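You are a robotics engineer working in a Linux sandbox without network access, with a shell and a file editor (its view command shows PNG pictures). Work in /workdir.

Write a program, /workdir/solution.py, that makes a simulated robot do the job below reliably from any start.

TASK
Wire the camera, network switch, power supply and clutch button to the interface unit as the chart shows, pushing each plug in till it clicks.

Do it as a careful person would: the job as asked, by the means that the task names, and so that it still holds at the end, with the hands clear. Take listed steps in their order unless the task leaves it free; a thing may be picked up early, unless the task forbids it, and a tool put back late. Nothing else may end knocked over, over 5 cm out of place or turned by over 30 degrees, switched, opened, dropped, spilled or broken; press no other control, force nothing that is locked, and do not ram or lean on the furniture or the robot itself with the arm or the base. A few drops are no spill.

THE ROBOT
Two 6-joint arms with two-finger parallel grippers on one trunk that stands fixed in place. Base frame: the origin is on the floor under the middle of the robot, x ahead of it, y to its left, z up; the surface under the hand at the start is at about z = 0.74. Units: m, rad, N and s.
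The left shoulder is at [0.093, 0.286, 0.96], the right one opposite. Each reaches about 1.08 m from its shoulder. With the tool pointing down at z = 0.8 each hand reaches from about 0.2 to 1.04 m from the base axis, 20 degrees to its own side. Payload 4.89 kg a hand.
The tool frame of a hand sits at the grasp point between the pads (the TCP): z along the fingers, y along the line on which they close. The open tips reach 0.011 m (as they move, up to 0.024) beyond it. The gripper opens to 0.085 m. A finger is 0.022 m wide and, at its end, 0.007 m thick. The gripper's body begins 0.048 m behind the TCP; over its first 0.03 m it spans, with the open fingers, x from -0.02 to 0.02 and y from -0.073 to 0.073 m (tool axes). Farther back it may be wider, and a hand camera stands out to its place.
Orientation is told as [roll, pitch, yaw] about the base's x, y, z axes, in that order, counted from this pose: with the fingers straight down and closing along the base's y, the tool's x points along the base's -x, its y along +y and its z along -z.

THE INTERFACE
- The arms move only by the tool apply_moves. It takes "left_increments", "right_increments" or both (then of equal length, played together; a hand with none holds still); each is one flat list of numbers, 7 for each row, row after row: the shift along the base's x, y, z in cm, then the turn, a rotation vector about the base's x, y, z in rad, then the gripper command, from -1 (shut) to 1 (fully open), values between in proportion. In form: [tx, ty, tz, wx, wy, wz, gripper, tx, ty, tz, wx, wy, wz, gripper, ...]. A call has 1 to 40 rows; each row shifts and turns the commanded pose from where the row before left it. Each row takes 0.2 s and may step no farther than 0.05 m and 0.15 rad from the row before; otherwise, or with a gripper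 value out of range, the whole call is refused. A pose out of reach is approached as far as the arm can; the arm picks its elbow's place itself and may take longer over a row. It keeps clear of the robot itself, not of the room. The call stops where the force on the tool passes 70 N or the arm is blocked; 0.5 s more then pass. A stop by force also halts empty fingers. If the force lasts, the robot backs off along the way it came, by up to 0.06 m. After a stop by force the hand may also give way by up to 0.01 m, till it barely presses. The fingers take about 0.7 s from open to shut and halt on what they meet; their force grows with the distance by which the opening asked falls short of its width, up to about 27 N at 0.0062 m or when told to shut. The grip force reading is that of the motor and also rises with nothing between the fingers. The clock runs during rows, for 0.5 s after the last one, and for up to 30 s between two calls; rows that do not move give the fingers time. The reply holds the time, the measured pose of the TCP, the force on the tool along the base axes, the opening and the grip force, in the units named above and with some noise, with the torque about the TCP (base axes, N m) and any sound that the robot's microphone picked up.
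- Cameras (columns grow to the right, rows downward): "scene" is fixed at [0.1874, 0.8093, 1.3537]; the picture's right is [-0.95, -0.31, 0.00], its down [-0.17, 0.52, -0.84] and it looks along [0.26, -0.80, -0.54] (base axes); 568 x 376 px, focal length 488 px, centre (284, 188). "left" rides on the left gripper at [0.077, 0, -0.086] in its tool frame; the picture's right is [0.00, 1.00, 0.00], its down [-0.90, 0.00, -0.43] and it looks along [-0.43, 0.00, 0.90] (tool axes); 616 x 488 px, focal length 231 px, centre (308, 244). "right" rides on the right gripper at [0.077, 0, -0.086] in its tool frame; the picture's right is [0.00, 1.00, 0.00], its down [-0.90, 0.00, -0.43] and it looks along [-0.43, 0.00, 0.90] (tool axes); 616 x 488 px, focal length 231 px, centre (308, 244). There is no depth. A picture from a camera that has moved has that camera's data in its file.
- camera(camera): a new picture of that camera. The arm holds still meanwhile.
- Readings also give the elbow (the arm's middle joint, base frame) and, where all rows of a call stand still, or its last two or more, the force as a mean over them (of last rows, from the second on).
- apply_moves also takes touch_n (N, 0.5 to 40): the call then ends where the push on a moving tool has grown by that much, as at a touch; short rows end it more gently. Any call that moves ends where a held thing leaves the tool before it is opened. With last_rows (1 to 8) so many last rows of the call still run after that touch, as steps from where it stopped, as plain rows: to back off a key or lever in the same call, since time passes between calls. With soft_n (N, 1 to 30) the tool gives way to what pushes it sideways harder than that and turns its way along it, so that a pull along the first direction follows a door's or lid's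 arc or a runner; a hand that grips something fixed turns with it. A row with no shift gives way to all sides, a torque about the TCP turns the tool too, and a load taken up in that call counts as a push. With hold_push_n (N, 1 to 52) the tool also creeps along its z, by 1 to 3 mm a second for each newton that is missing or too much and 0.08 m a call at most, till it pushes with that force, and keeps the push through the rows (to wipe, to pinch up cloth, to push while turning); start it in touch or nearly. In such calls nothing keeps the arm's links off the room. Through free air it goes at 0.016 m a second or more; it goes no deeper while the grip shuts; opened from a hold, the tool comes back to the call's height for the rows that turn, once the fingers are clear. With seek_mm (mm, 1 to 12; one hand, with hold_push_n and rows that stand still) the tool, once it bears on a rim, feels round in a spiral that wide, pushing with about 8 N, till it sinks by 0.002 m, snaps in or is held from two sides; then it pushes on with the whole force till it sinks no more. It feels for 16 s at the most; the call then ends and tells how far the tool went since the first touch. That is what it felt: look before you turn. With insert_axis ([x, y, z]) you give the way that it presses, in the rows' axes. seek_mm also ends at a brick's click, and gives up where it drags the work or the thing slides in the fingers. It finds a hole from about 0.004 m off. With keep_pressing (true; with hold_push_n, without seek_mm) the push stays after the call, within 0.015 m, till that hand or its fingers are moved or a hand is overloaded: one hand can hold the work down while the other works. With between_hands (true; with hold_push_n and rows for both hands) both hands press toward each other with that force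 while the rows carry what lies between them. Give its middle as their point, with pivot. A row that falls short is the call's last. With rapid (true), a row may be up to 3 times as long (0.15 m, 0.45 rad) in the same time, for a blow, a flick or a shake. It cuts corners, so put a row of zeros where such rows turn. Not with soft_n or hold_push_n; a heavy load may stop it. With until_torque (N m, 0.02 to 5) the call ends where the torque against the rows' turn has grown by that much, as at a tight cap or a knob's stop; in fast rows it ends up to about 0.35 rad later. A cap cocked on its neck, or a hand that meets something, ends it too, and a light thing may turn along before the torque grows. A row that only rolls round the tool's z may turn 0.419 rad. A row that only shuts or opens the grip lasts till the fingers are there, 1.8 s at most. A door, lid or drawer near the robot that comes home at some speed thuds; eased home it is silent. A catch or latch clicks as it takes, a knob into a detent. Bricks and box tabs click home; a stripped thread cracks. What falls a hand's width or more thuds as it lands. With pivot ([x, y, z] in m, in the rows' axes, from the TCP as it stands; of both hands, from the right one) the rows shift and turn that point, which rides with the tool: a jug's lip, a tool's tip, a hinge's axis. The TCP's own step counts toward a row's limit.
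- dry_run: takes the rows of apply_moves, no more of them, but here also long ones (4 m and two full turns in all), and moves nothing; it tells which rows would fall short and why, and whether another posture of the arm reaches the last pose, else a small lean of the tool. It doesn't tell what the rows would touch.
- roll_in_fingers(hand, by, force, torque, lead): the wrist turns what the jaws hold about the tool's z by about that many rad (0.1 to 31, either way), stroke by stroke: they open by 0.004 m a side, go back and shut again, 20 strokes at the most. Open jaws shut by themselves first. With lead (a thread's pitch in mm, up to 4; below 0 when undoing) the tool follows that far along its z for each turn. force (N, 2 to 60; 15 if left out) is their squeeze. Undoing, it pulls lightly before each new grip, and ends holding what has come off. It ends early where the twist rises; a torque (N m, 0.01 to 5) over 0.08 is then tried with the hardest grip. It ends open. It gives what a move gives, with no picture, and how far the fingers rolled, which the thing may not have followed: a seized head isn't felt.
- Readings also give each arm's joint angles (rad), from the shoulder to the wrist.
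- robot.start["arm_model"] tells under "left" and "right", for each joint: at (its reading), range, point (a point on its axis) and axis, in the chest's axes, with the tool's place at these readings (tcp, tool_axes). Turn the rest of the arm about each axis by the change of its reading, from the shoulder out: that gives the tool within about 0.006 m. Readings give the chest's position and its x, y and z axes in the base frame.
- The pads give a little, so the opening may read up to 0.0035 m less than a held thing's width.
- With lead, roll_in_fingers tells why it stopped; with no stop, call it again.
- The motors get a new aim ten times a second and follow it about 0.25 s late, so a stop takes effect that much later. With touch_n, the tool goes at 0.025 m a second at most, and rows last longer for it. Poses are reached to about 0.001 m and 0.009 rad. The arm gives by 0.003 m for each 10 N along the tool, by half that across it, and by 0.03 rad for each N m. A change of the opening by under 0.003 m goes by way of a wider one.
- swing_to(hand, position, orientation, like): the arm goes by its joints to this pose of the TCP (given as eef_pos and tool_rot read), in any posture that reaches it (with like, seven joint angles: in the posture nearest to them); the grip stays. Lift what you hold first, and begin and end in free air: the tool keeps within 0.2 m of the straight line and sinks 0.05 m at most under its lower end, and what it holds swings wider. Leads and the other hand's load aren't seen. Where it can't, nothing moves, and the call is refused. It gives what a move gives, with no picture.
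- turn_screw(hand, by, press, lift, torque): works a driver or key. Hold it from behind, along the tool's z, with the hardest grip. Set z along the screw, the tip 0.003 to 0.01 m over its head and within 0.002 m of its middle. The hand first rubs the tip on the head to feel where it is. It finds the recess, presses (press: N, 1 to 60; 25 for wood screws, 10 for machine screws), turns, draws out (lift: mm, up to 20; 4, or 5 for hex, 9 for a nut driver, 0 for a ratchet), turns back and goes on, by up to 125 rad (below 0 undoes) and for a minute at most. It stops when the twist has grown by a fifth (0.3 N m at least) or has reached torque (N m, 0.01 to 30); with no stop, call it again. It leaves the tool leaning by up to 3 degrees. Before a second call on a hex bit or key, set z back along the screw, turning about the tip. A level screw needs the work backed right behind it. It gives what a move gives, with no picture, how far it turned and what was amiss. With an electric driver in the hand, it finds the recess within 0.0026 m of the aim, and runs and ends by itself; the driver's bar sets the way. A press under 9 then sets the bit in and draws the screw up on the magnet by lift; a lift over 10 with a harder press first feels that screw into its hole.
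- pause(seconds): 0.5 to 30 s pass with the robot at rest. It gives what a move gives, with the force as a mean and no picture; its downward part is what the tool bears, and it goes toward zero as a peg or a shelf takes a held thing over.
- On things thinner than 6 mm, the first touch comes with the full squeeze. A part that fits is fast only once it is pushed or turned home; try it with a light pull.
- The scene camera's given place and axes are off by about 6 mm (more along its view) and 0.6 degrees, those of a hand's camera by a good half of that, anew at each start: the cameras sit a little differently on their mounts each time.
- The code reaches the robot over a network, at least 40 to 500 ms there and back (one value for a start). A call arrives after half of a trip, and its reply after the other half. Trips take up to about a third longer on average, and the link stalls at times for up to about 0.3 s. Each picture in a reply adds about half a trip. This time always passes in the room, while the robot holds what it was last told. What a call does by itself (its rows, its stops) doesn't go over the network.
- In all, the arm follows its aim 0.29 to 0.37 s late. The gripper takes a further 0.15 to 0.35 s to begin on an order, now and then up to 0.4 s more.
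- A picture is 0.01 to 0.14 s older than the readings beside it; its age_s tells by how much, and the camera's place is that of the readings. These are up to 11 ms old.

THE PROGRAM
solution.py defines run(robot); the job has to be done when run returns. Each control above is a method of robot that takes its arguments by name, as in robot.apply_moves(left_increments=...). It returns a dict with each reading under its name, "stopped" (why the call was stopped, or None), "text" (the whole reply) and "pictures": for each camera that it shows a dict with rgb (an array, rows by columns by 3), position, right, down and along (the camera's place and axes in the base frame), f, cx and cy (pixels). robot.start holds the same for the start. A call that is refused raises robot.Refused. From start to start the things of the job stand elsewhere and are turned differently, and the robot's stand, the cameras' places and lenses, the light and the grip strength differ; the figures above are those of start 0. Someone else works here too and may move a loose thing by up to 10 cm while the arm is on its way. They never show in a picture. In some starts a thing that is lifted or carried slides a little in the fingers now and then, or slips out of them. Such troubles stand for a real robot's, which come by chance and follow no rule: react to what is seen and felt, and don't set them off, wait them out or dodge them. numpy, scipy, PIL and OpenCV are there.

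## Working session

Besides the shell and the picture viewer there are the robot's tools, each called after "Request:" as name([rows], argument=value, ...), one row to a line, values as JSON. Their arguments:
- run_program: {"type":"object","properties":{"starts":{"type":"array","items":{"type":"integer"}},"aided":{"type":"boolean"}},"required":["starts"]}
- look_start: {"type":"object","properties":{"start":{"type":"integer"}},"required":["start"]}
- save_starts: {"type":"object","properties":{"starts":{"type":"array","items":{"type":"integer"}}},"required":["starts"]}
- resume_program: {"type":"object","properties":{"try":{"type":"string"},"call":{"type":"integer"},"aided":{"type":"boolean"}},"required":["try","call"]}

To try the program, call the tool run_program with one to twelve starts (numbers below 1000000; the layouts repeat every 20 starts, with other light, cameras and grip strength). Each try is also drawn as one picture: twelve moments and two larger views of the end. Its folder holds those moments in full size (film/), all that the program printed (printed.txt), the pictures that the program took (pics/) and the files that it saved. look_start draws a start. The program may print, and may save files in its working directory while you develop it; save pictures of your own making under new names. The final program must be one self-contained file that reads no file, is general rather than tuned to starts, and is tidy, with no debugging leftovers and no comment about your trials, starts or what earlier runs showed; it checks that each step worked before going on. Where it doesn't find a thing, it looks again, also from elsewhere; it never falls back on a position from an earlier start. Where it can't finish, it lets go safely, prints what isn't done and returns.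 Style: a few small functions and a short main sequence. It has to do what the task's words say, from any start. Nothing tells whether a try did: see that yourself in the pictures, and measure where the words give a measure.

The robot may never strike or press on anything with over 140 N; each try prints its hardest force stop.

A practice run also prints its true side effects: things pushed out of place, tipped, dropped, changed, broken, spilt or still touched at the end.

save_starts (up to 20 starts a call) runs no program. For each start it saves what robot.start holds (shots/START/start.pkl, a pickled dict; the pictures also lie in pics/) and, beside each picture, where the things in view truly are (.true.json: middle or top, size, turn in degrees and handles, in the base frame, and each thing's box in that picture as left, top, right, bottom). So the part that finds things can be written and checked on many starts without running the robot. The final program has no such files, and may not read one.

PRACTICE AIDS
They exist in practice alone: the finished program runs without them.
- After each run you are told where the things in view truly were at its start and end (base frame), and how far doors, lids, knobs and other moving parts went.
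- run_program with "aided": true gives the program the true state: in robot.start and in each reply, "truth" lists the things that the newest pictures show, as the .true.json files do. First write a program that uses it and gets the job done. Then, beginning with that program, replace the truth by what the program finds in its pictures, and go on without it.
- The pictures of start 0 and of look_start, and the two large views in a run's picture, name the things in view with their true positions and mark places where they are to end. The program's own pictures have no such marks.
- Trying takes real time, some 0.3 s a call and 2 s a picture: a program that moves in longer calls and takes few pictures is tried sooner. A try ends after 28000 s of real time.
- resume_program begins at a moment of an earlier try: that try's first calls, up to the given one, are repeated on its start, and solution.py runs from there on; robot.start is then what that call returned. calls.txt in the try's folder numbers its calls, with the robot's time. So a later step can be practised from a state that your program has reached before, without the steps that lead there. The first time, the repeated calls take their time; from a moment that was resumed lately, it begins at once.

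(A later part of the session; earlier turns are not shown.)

View /workdir/v/s371.png

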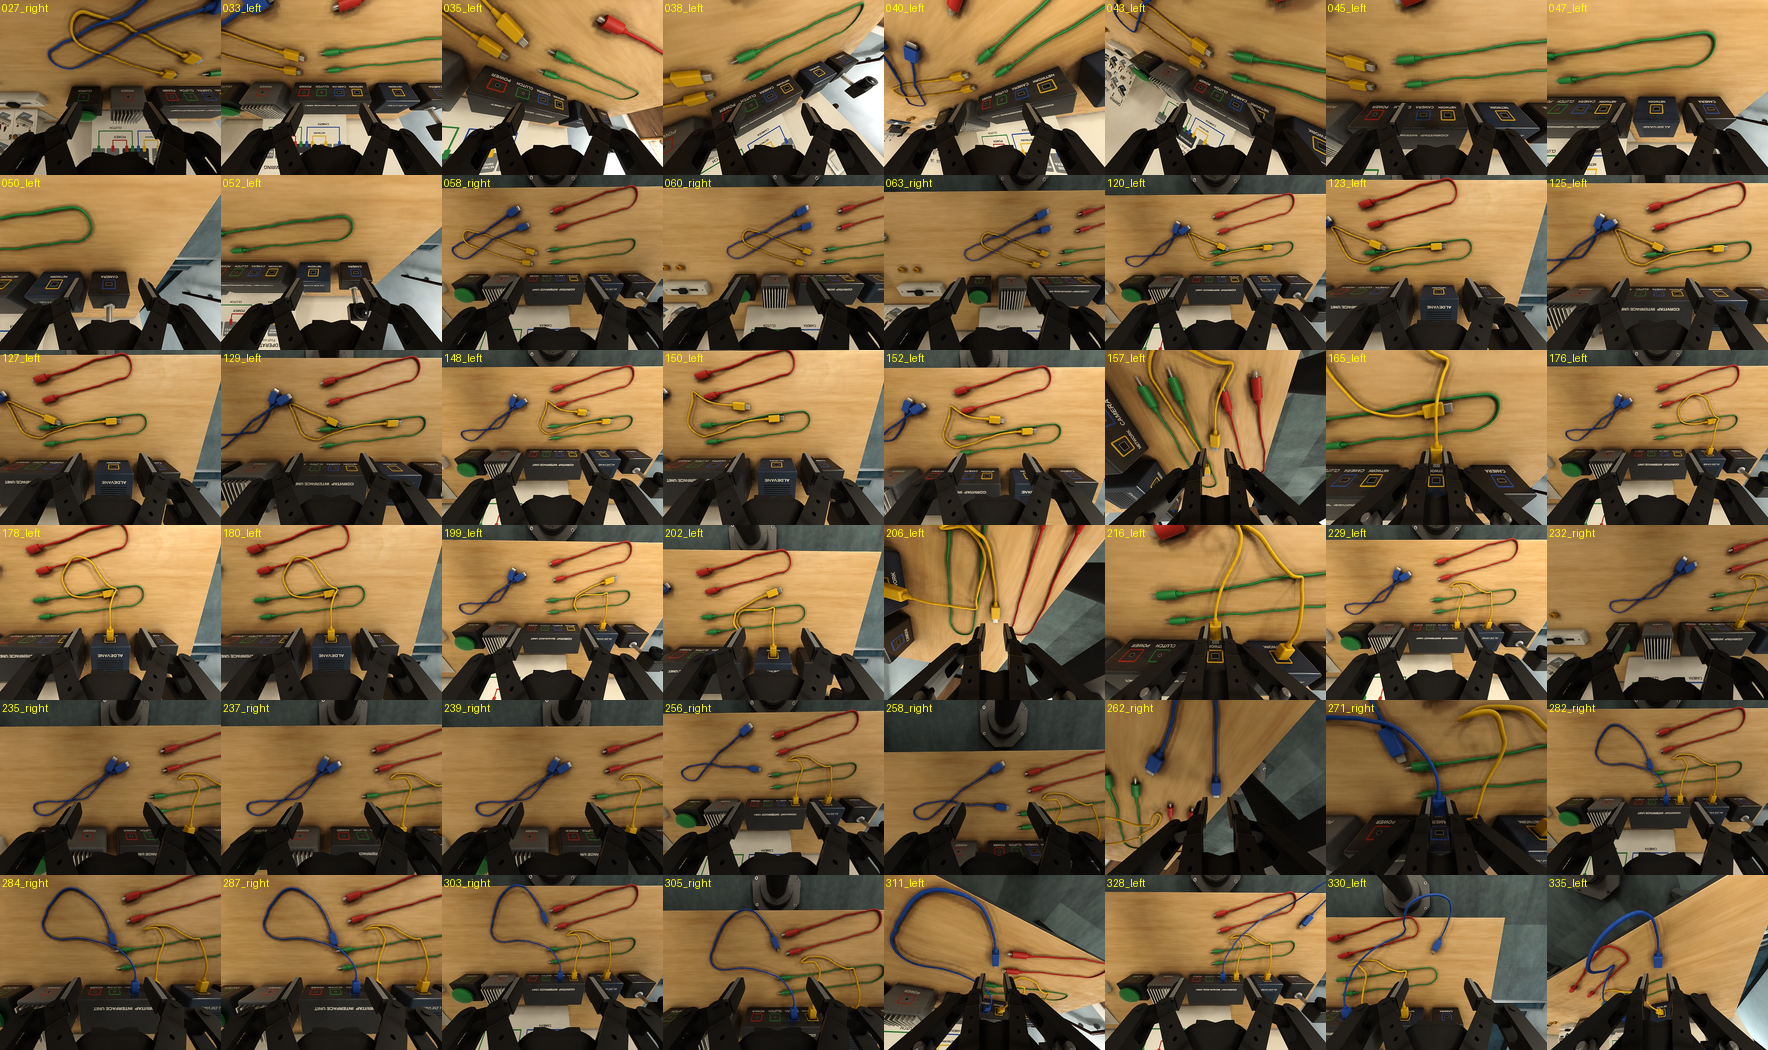

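View /workdir/v/s366.png

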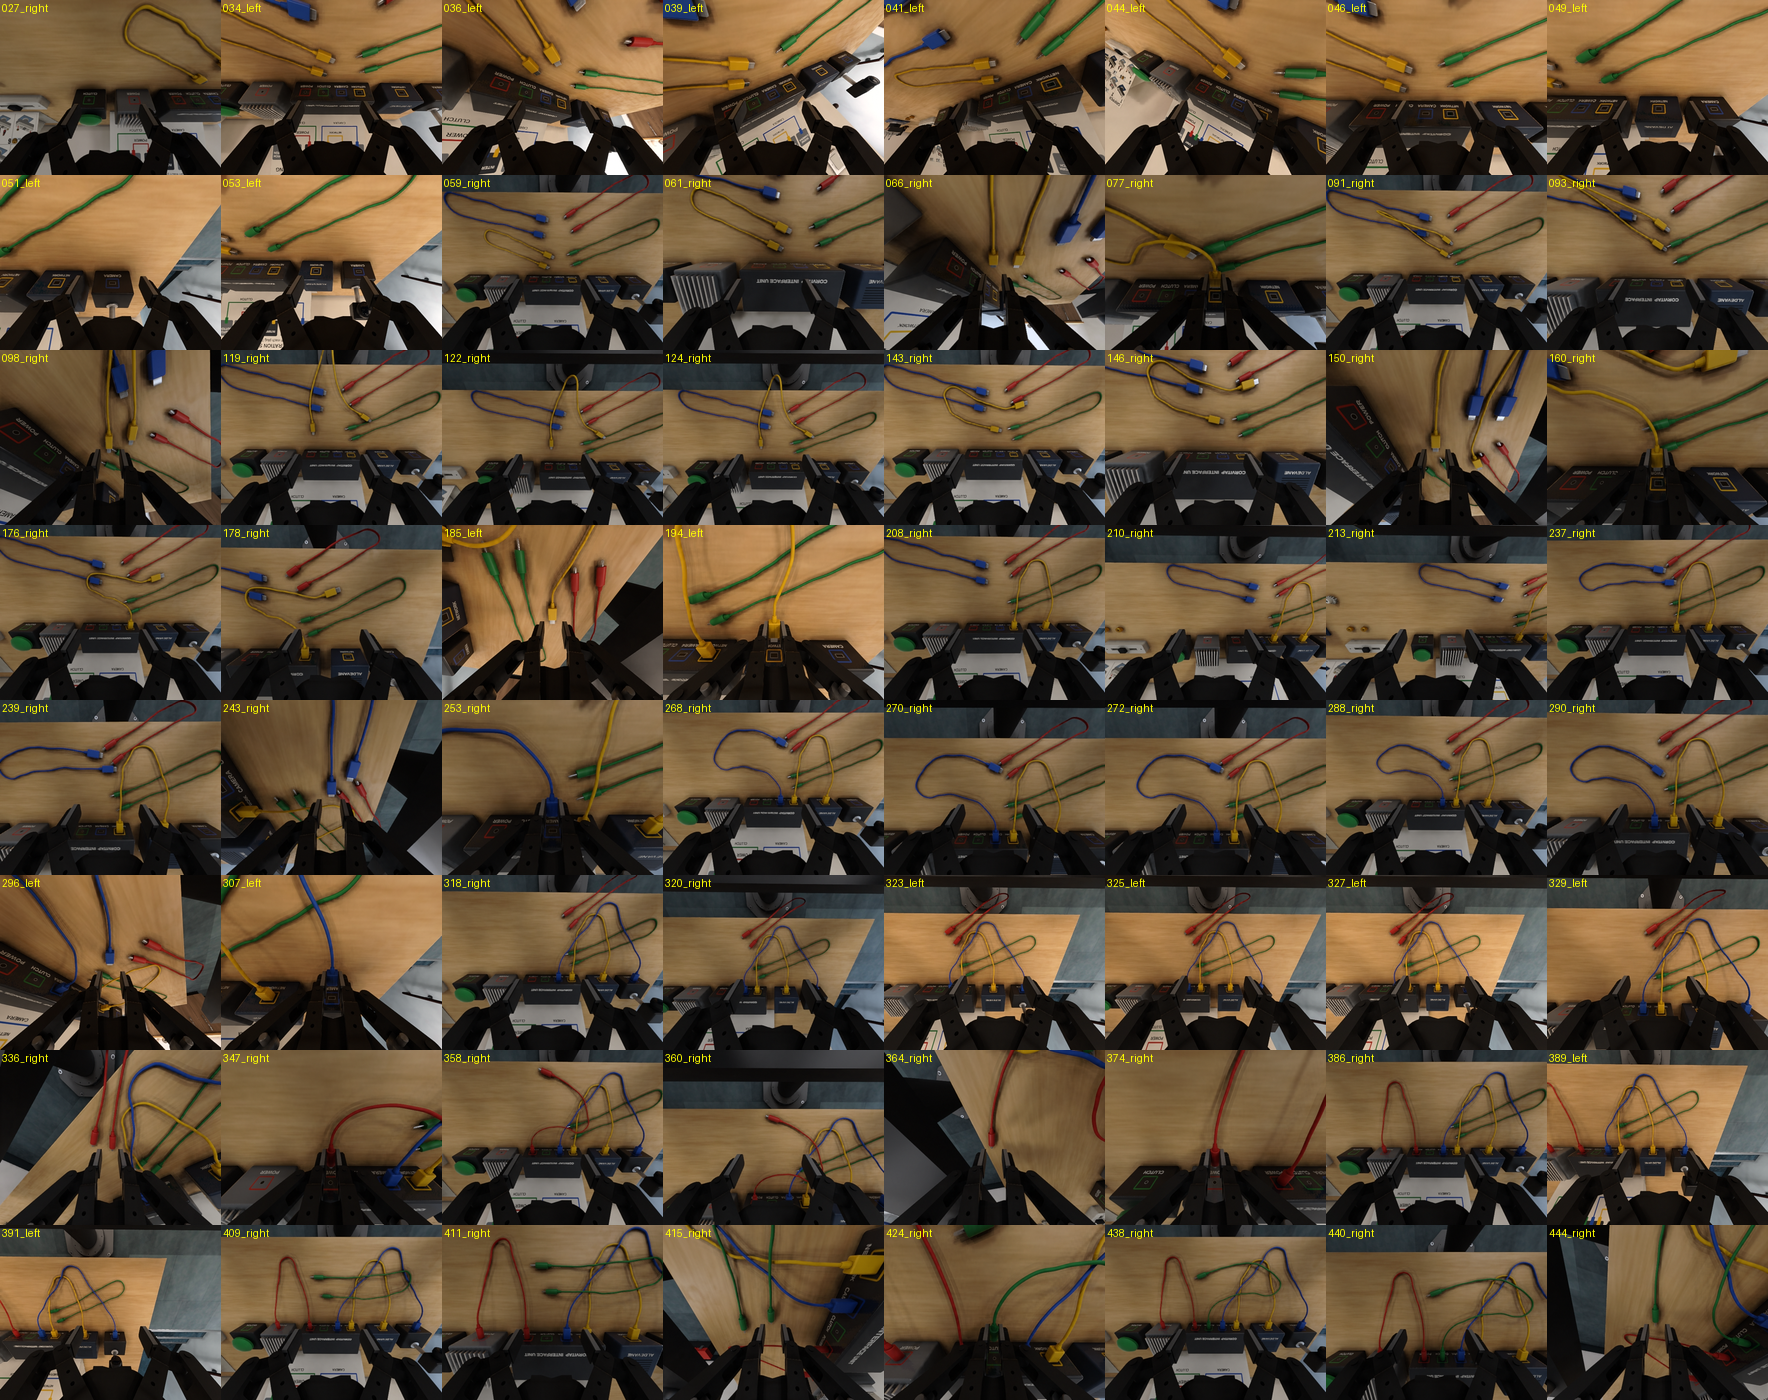

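View /workdir/v/s351.png

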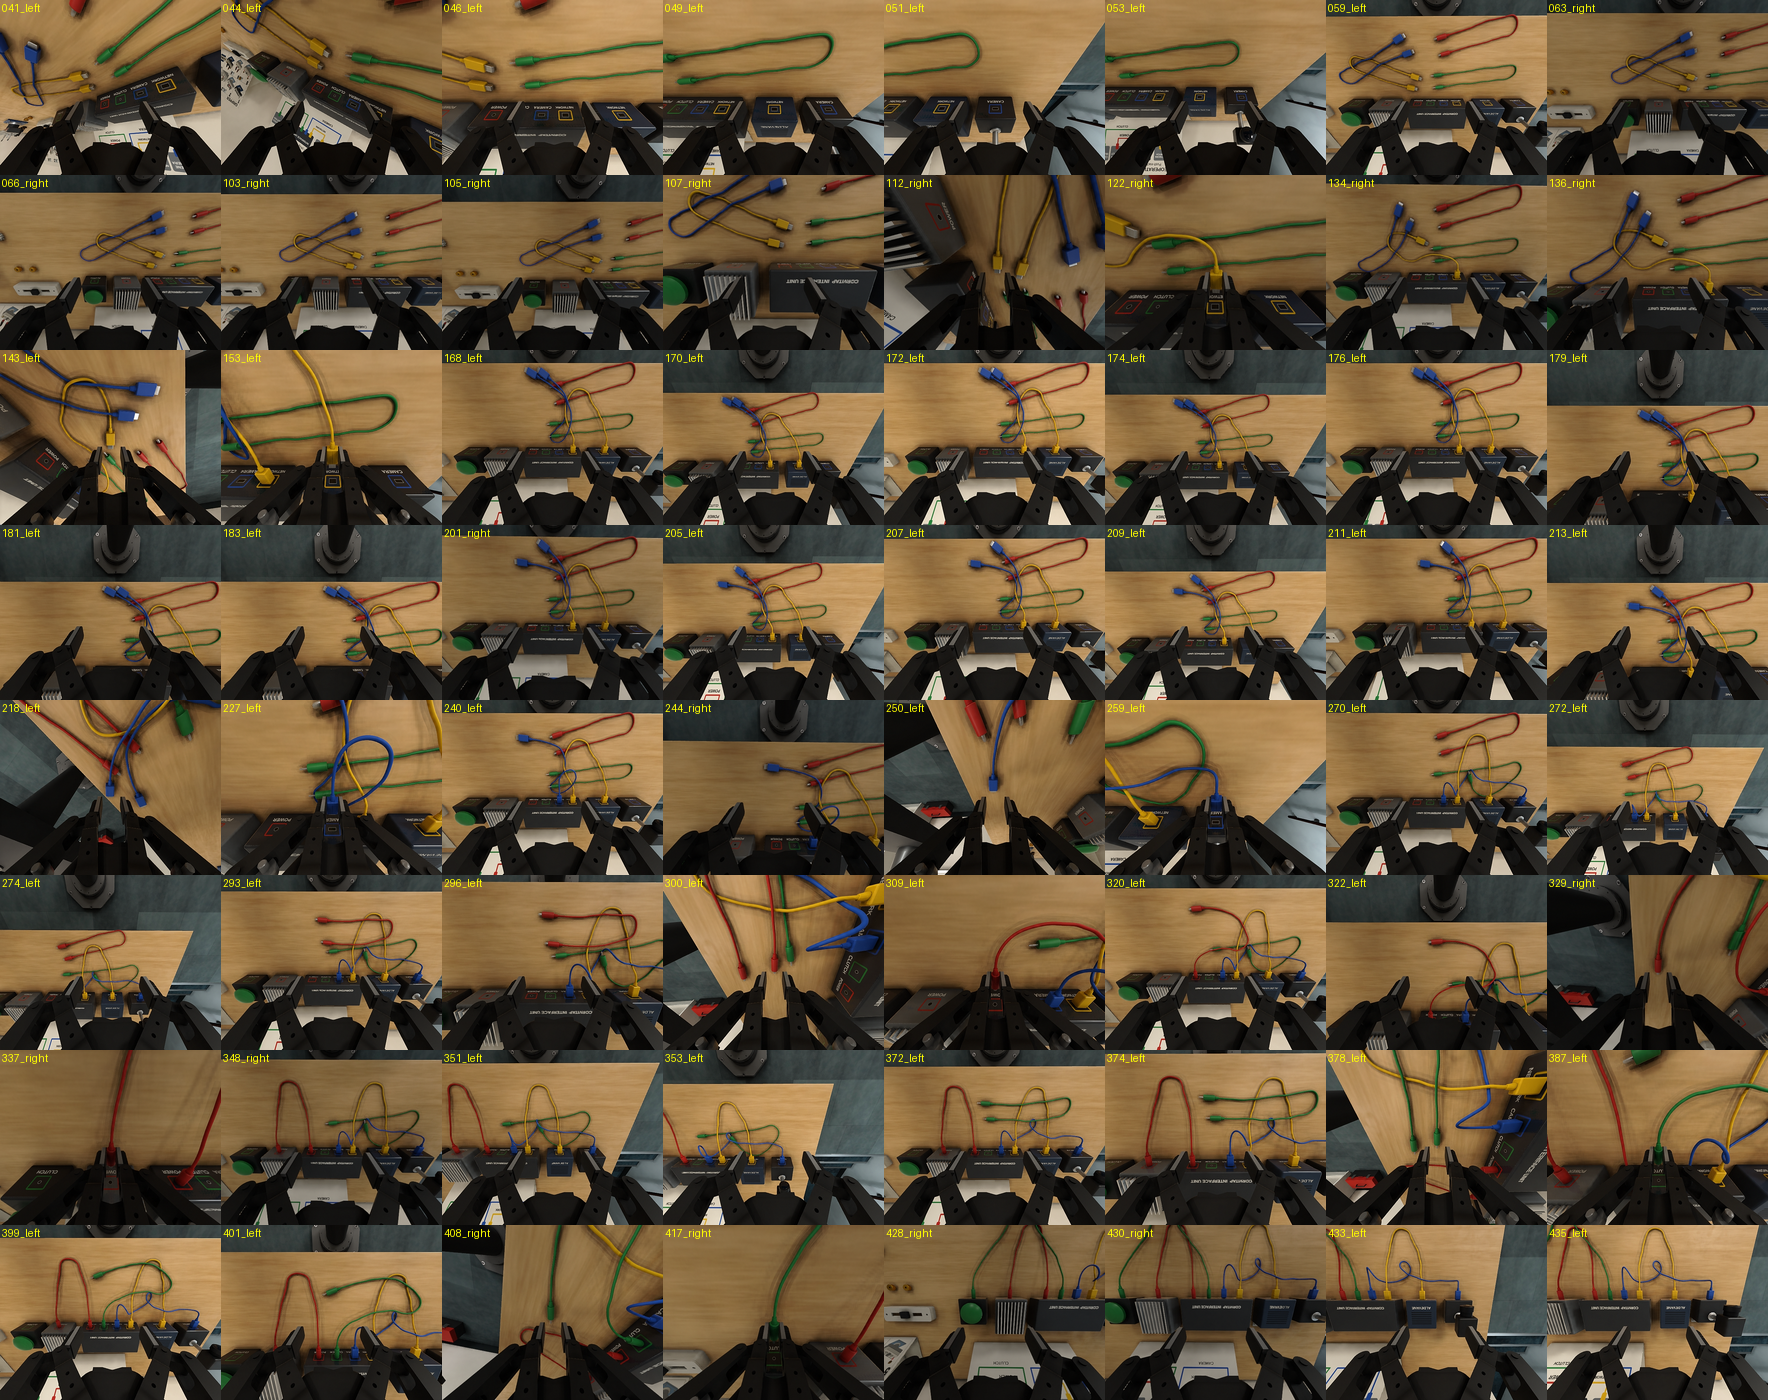

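View /workdir/v/s346.png

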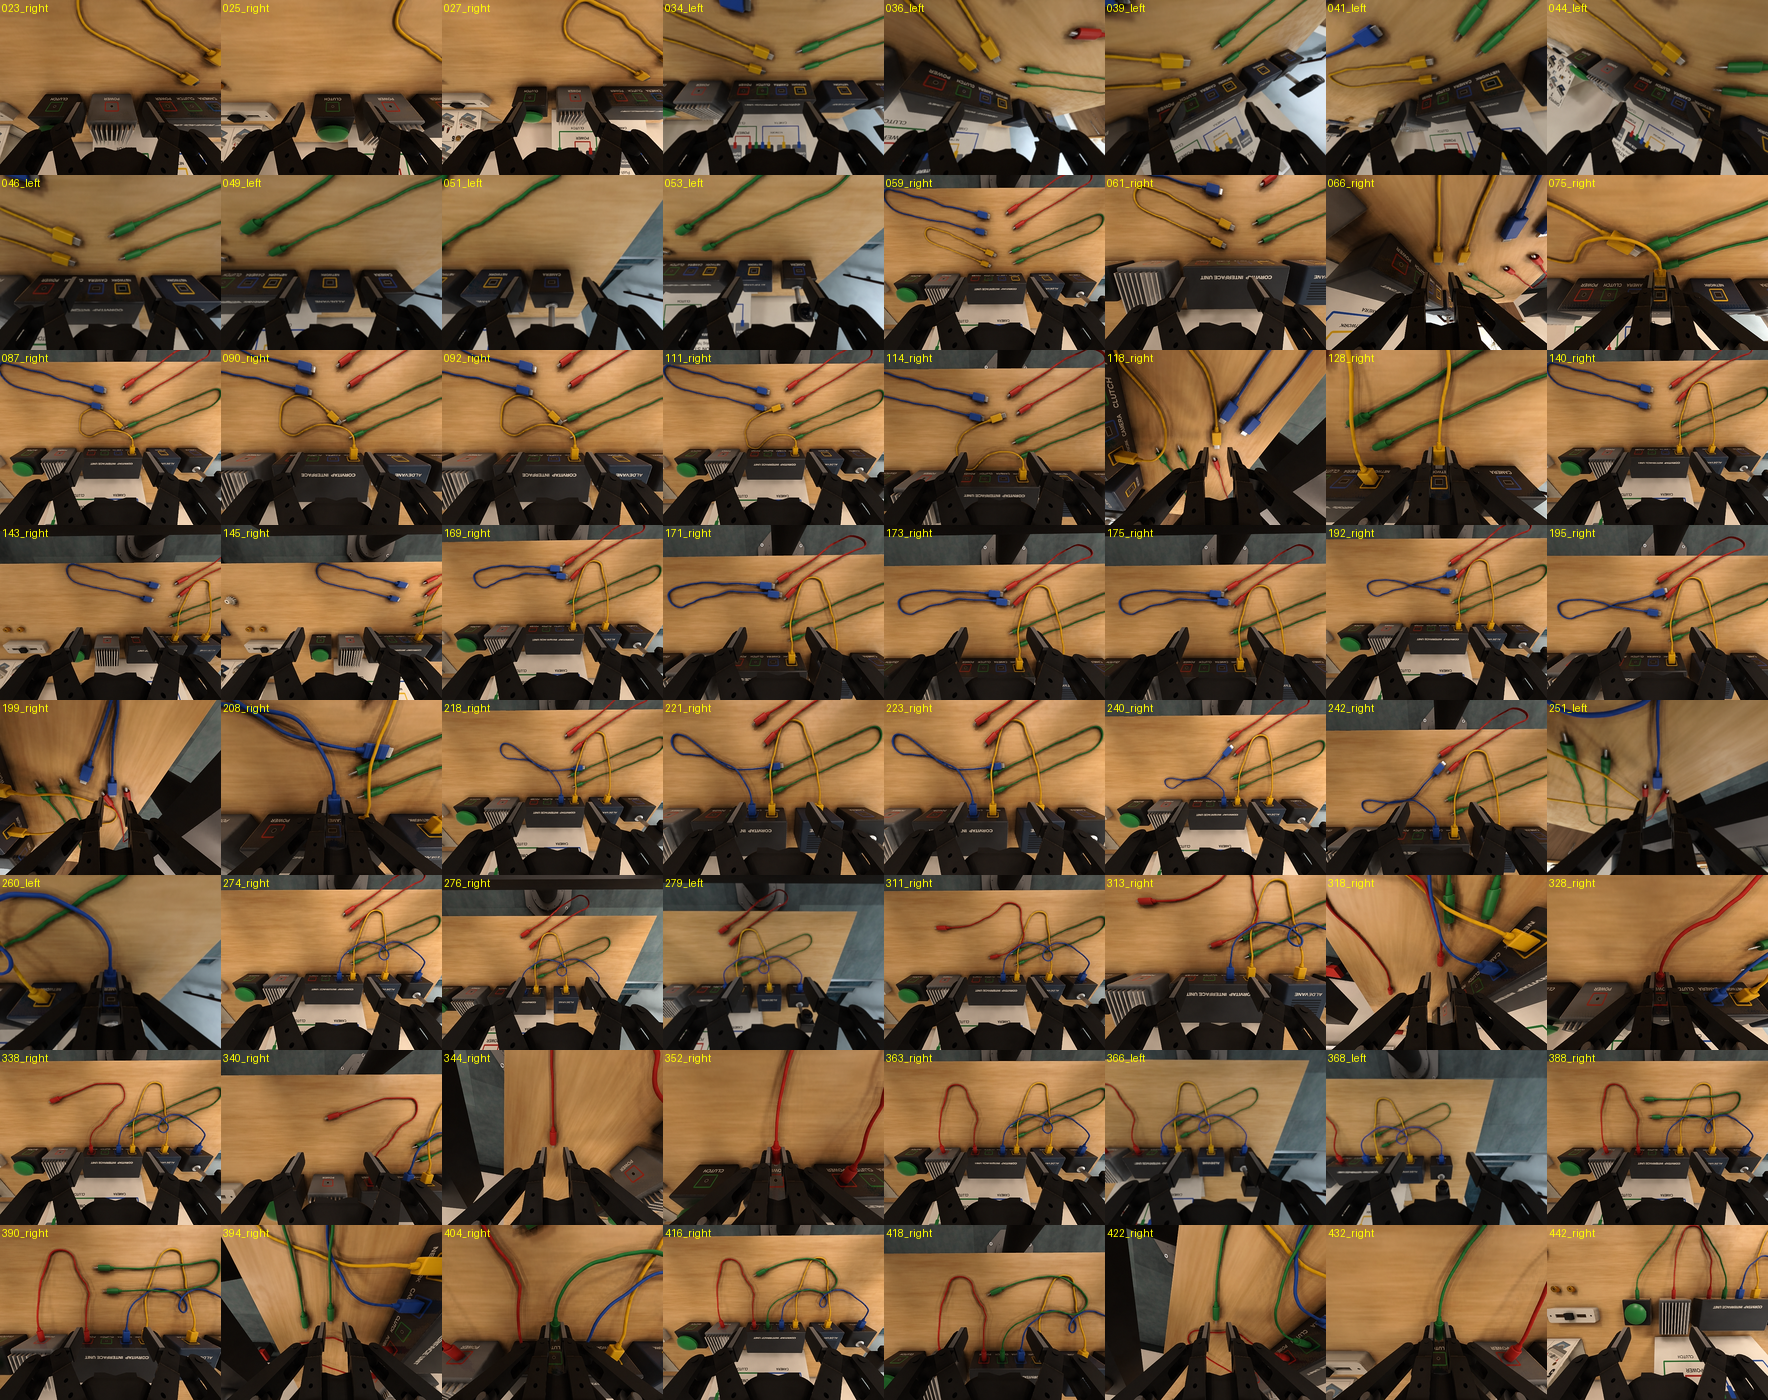

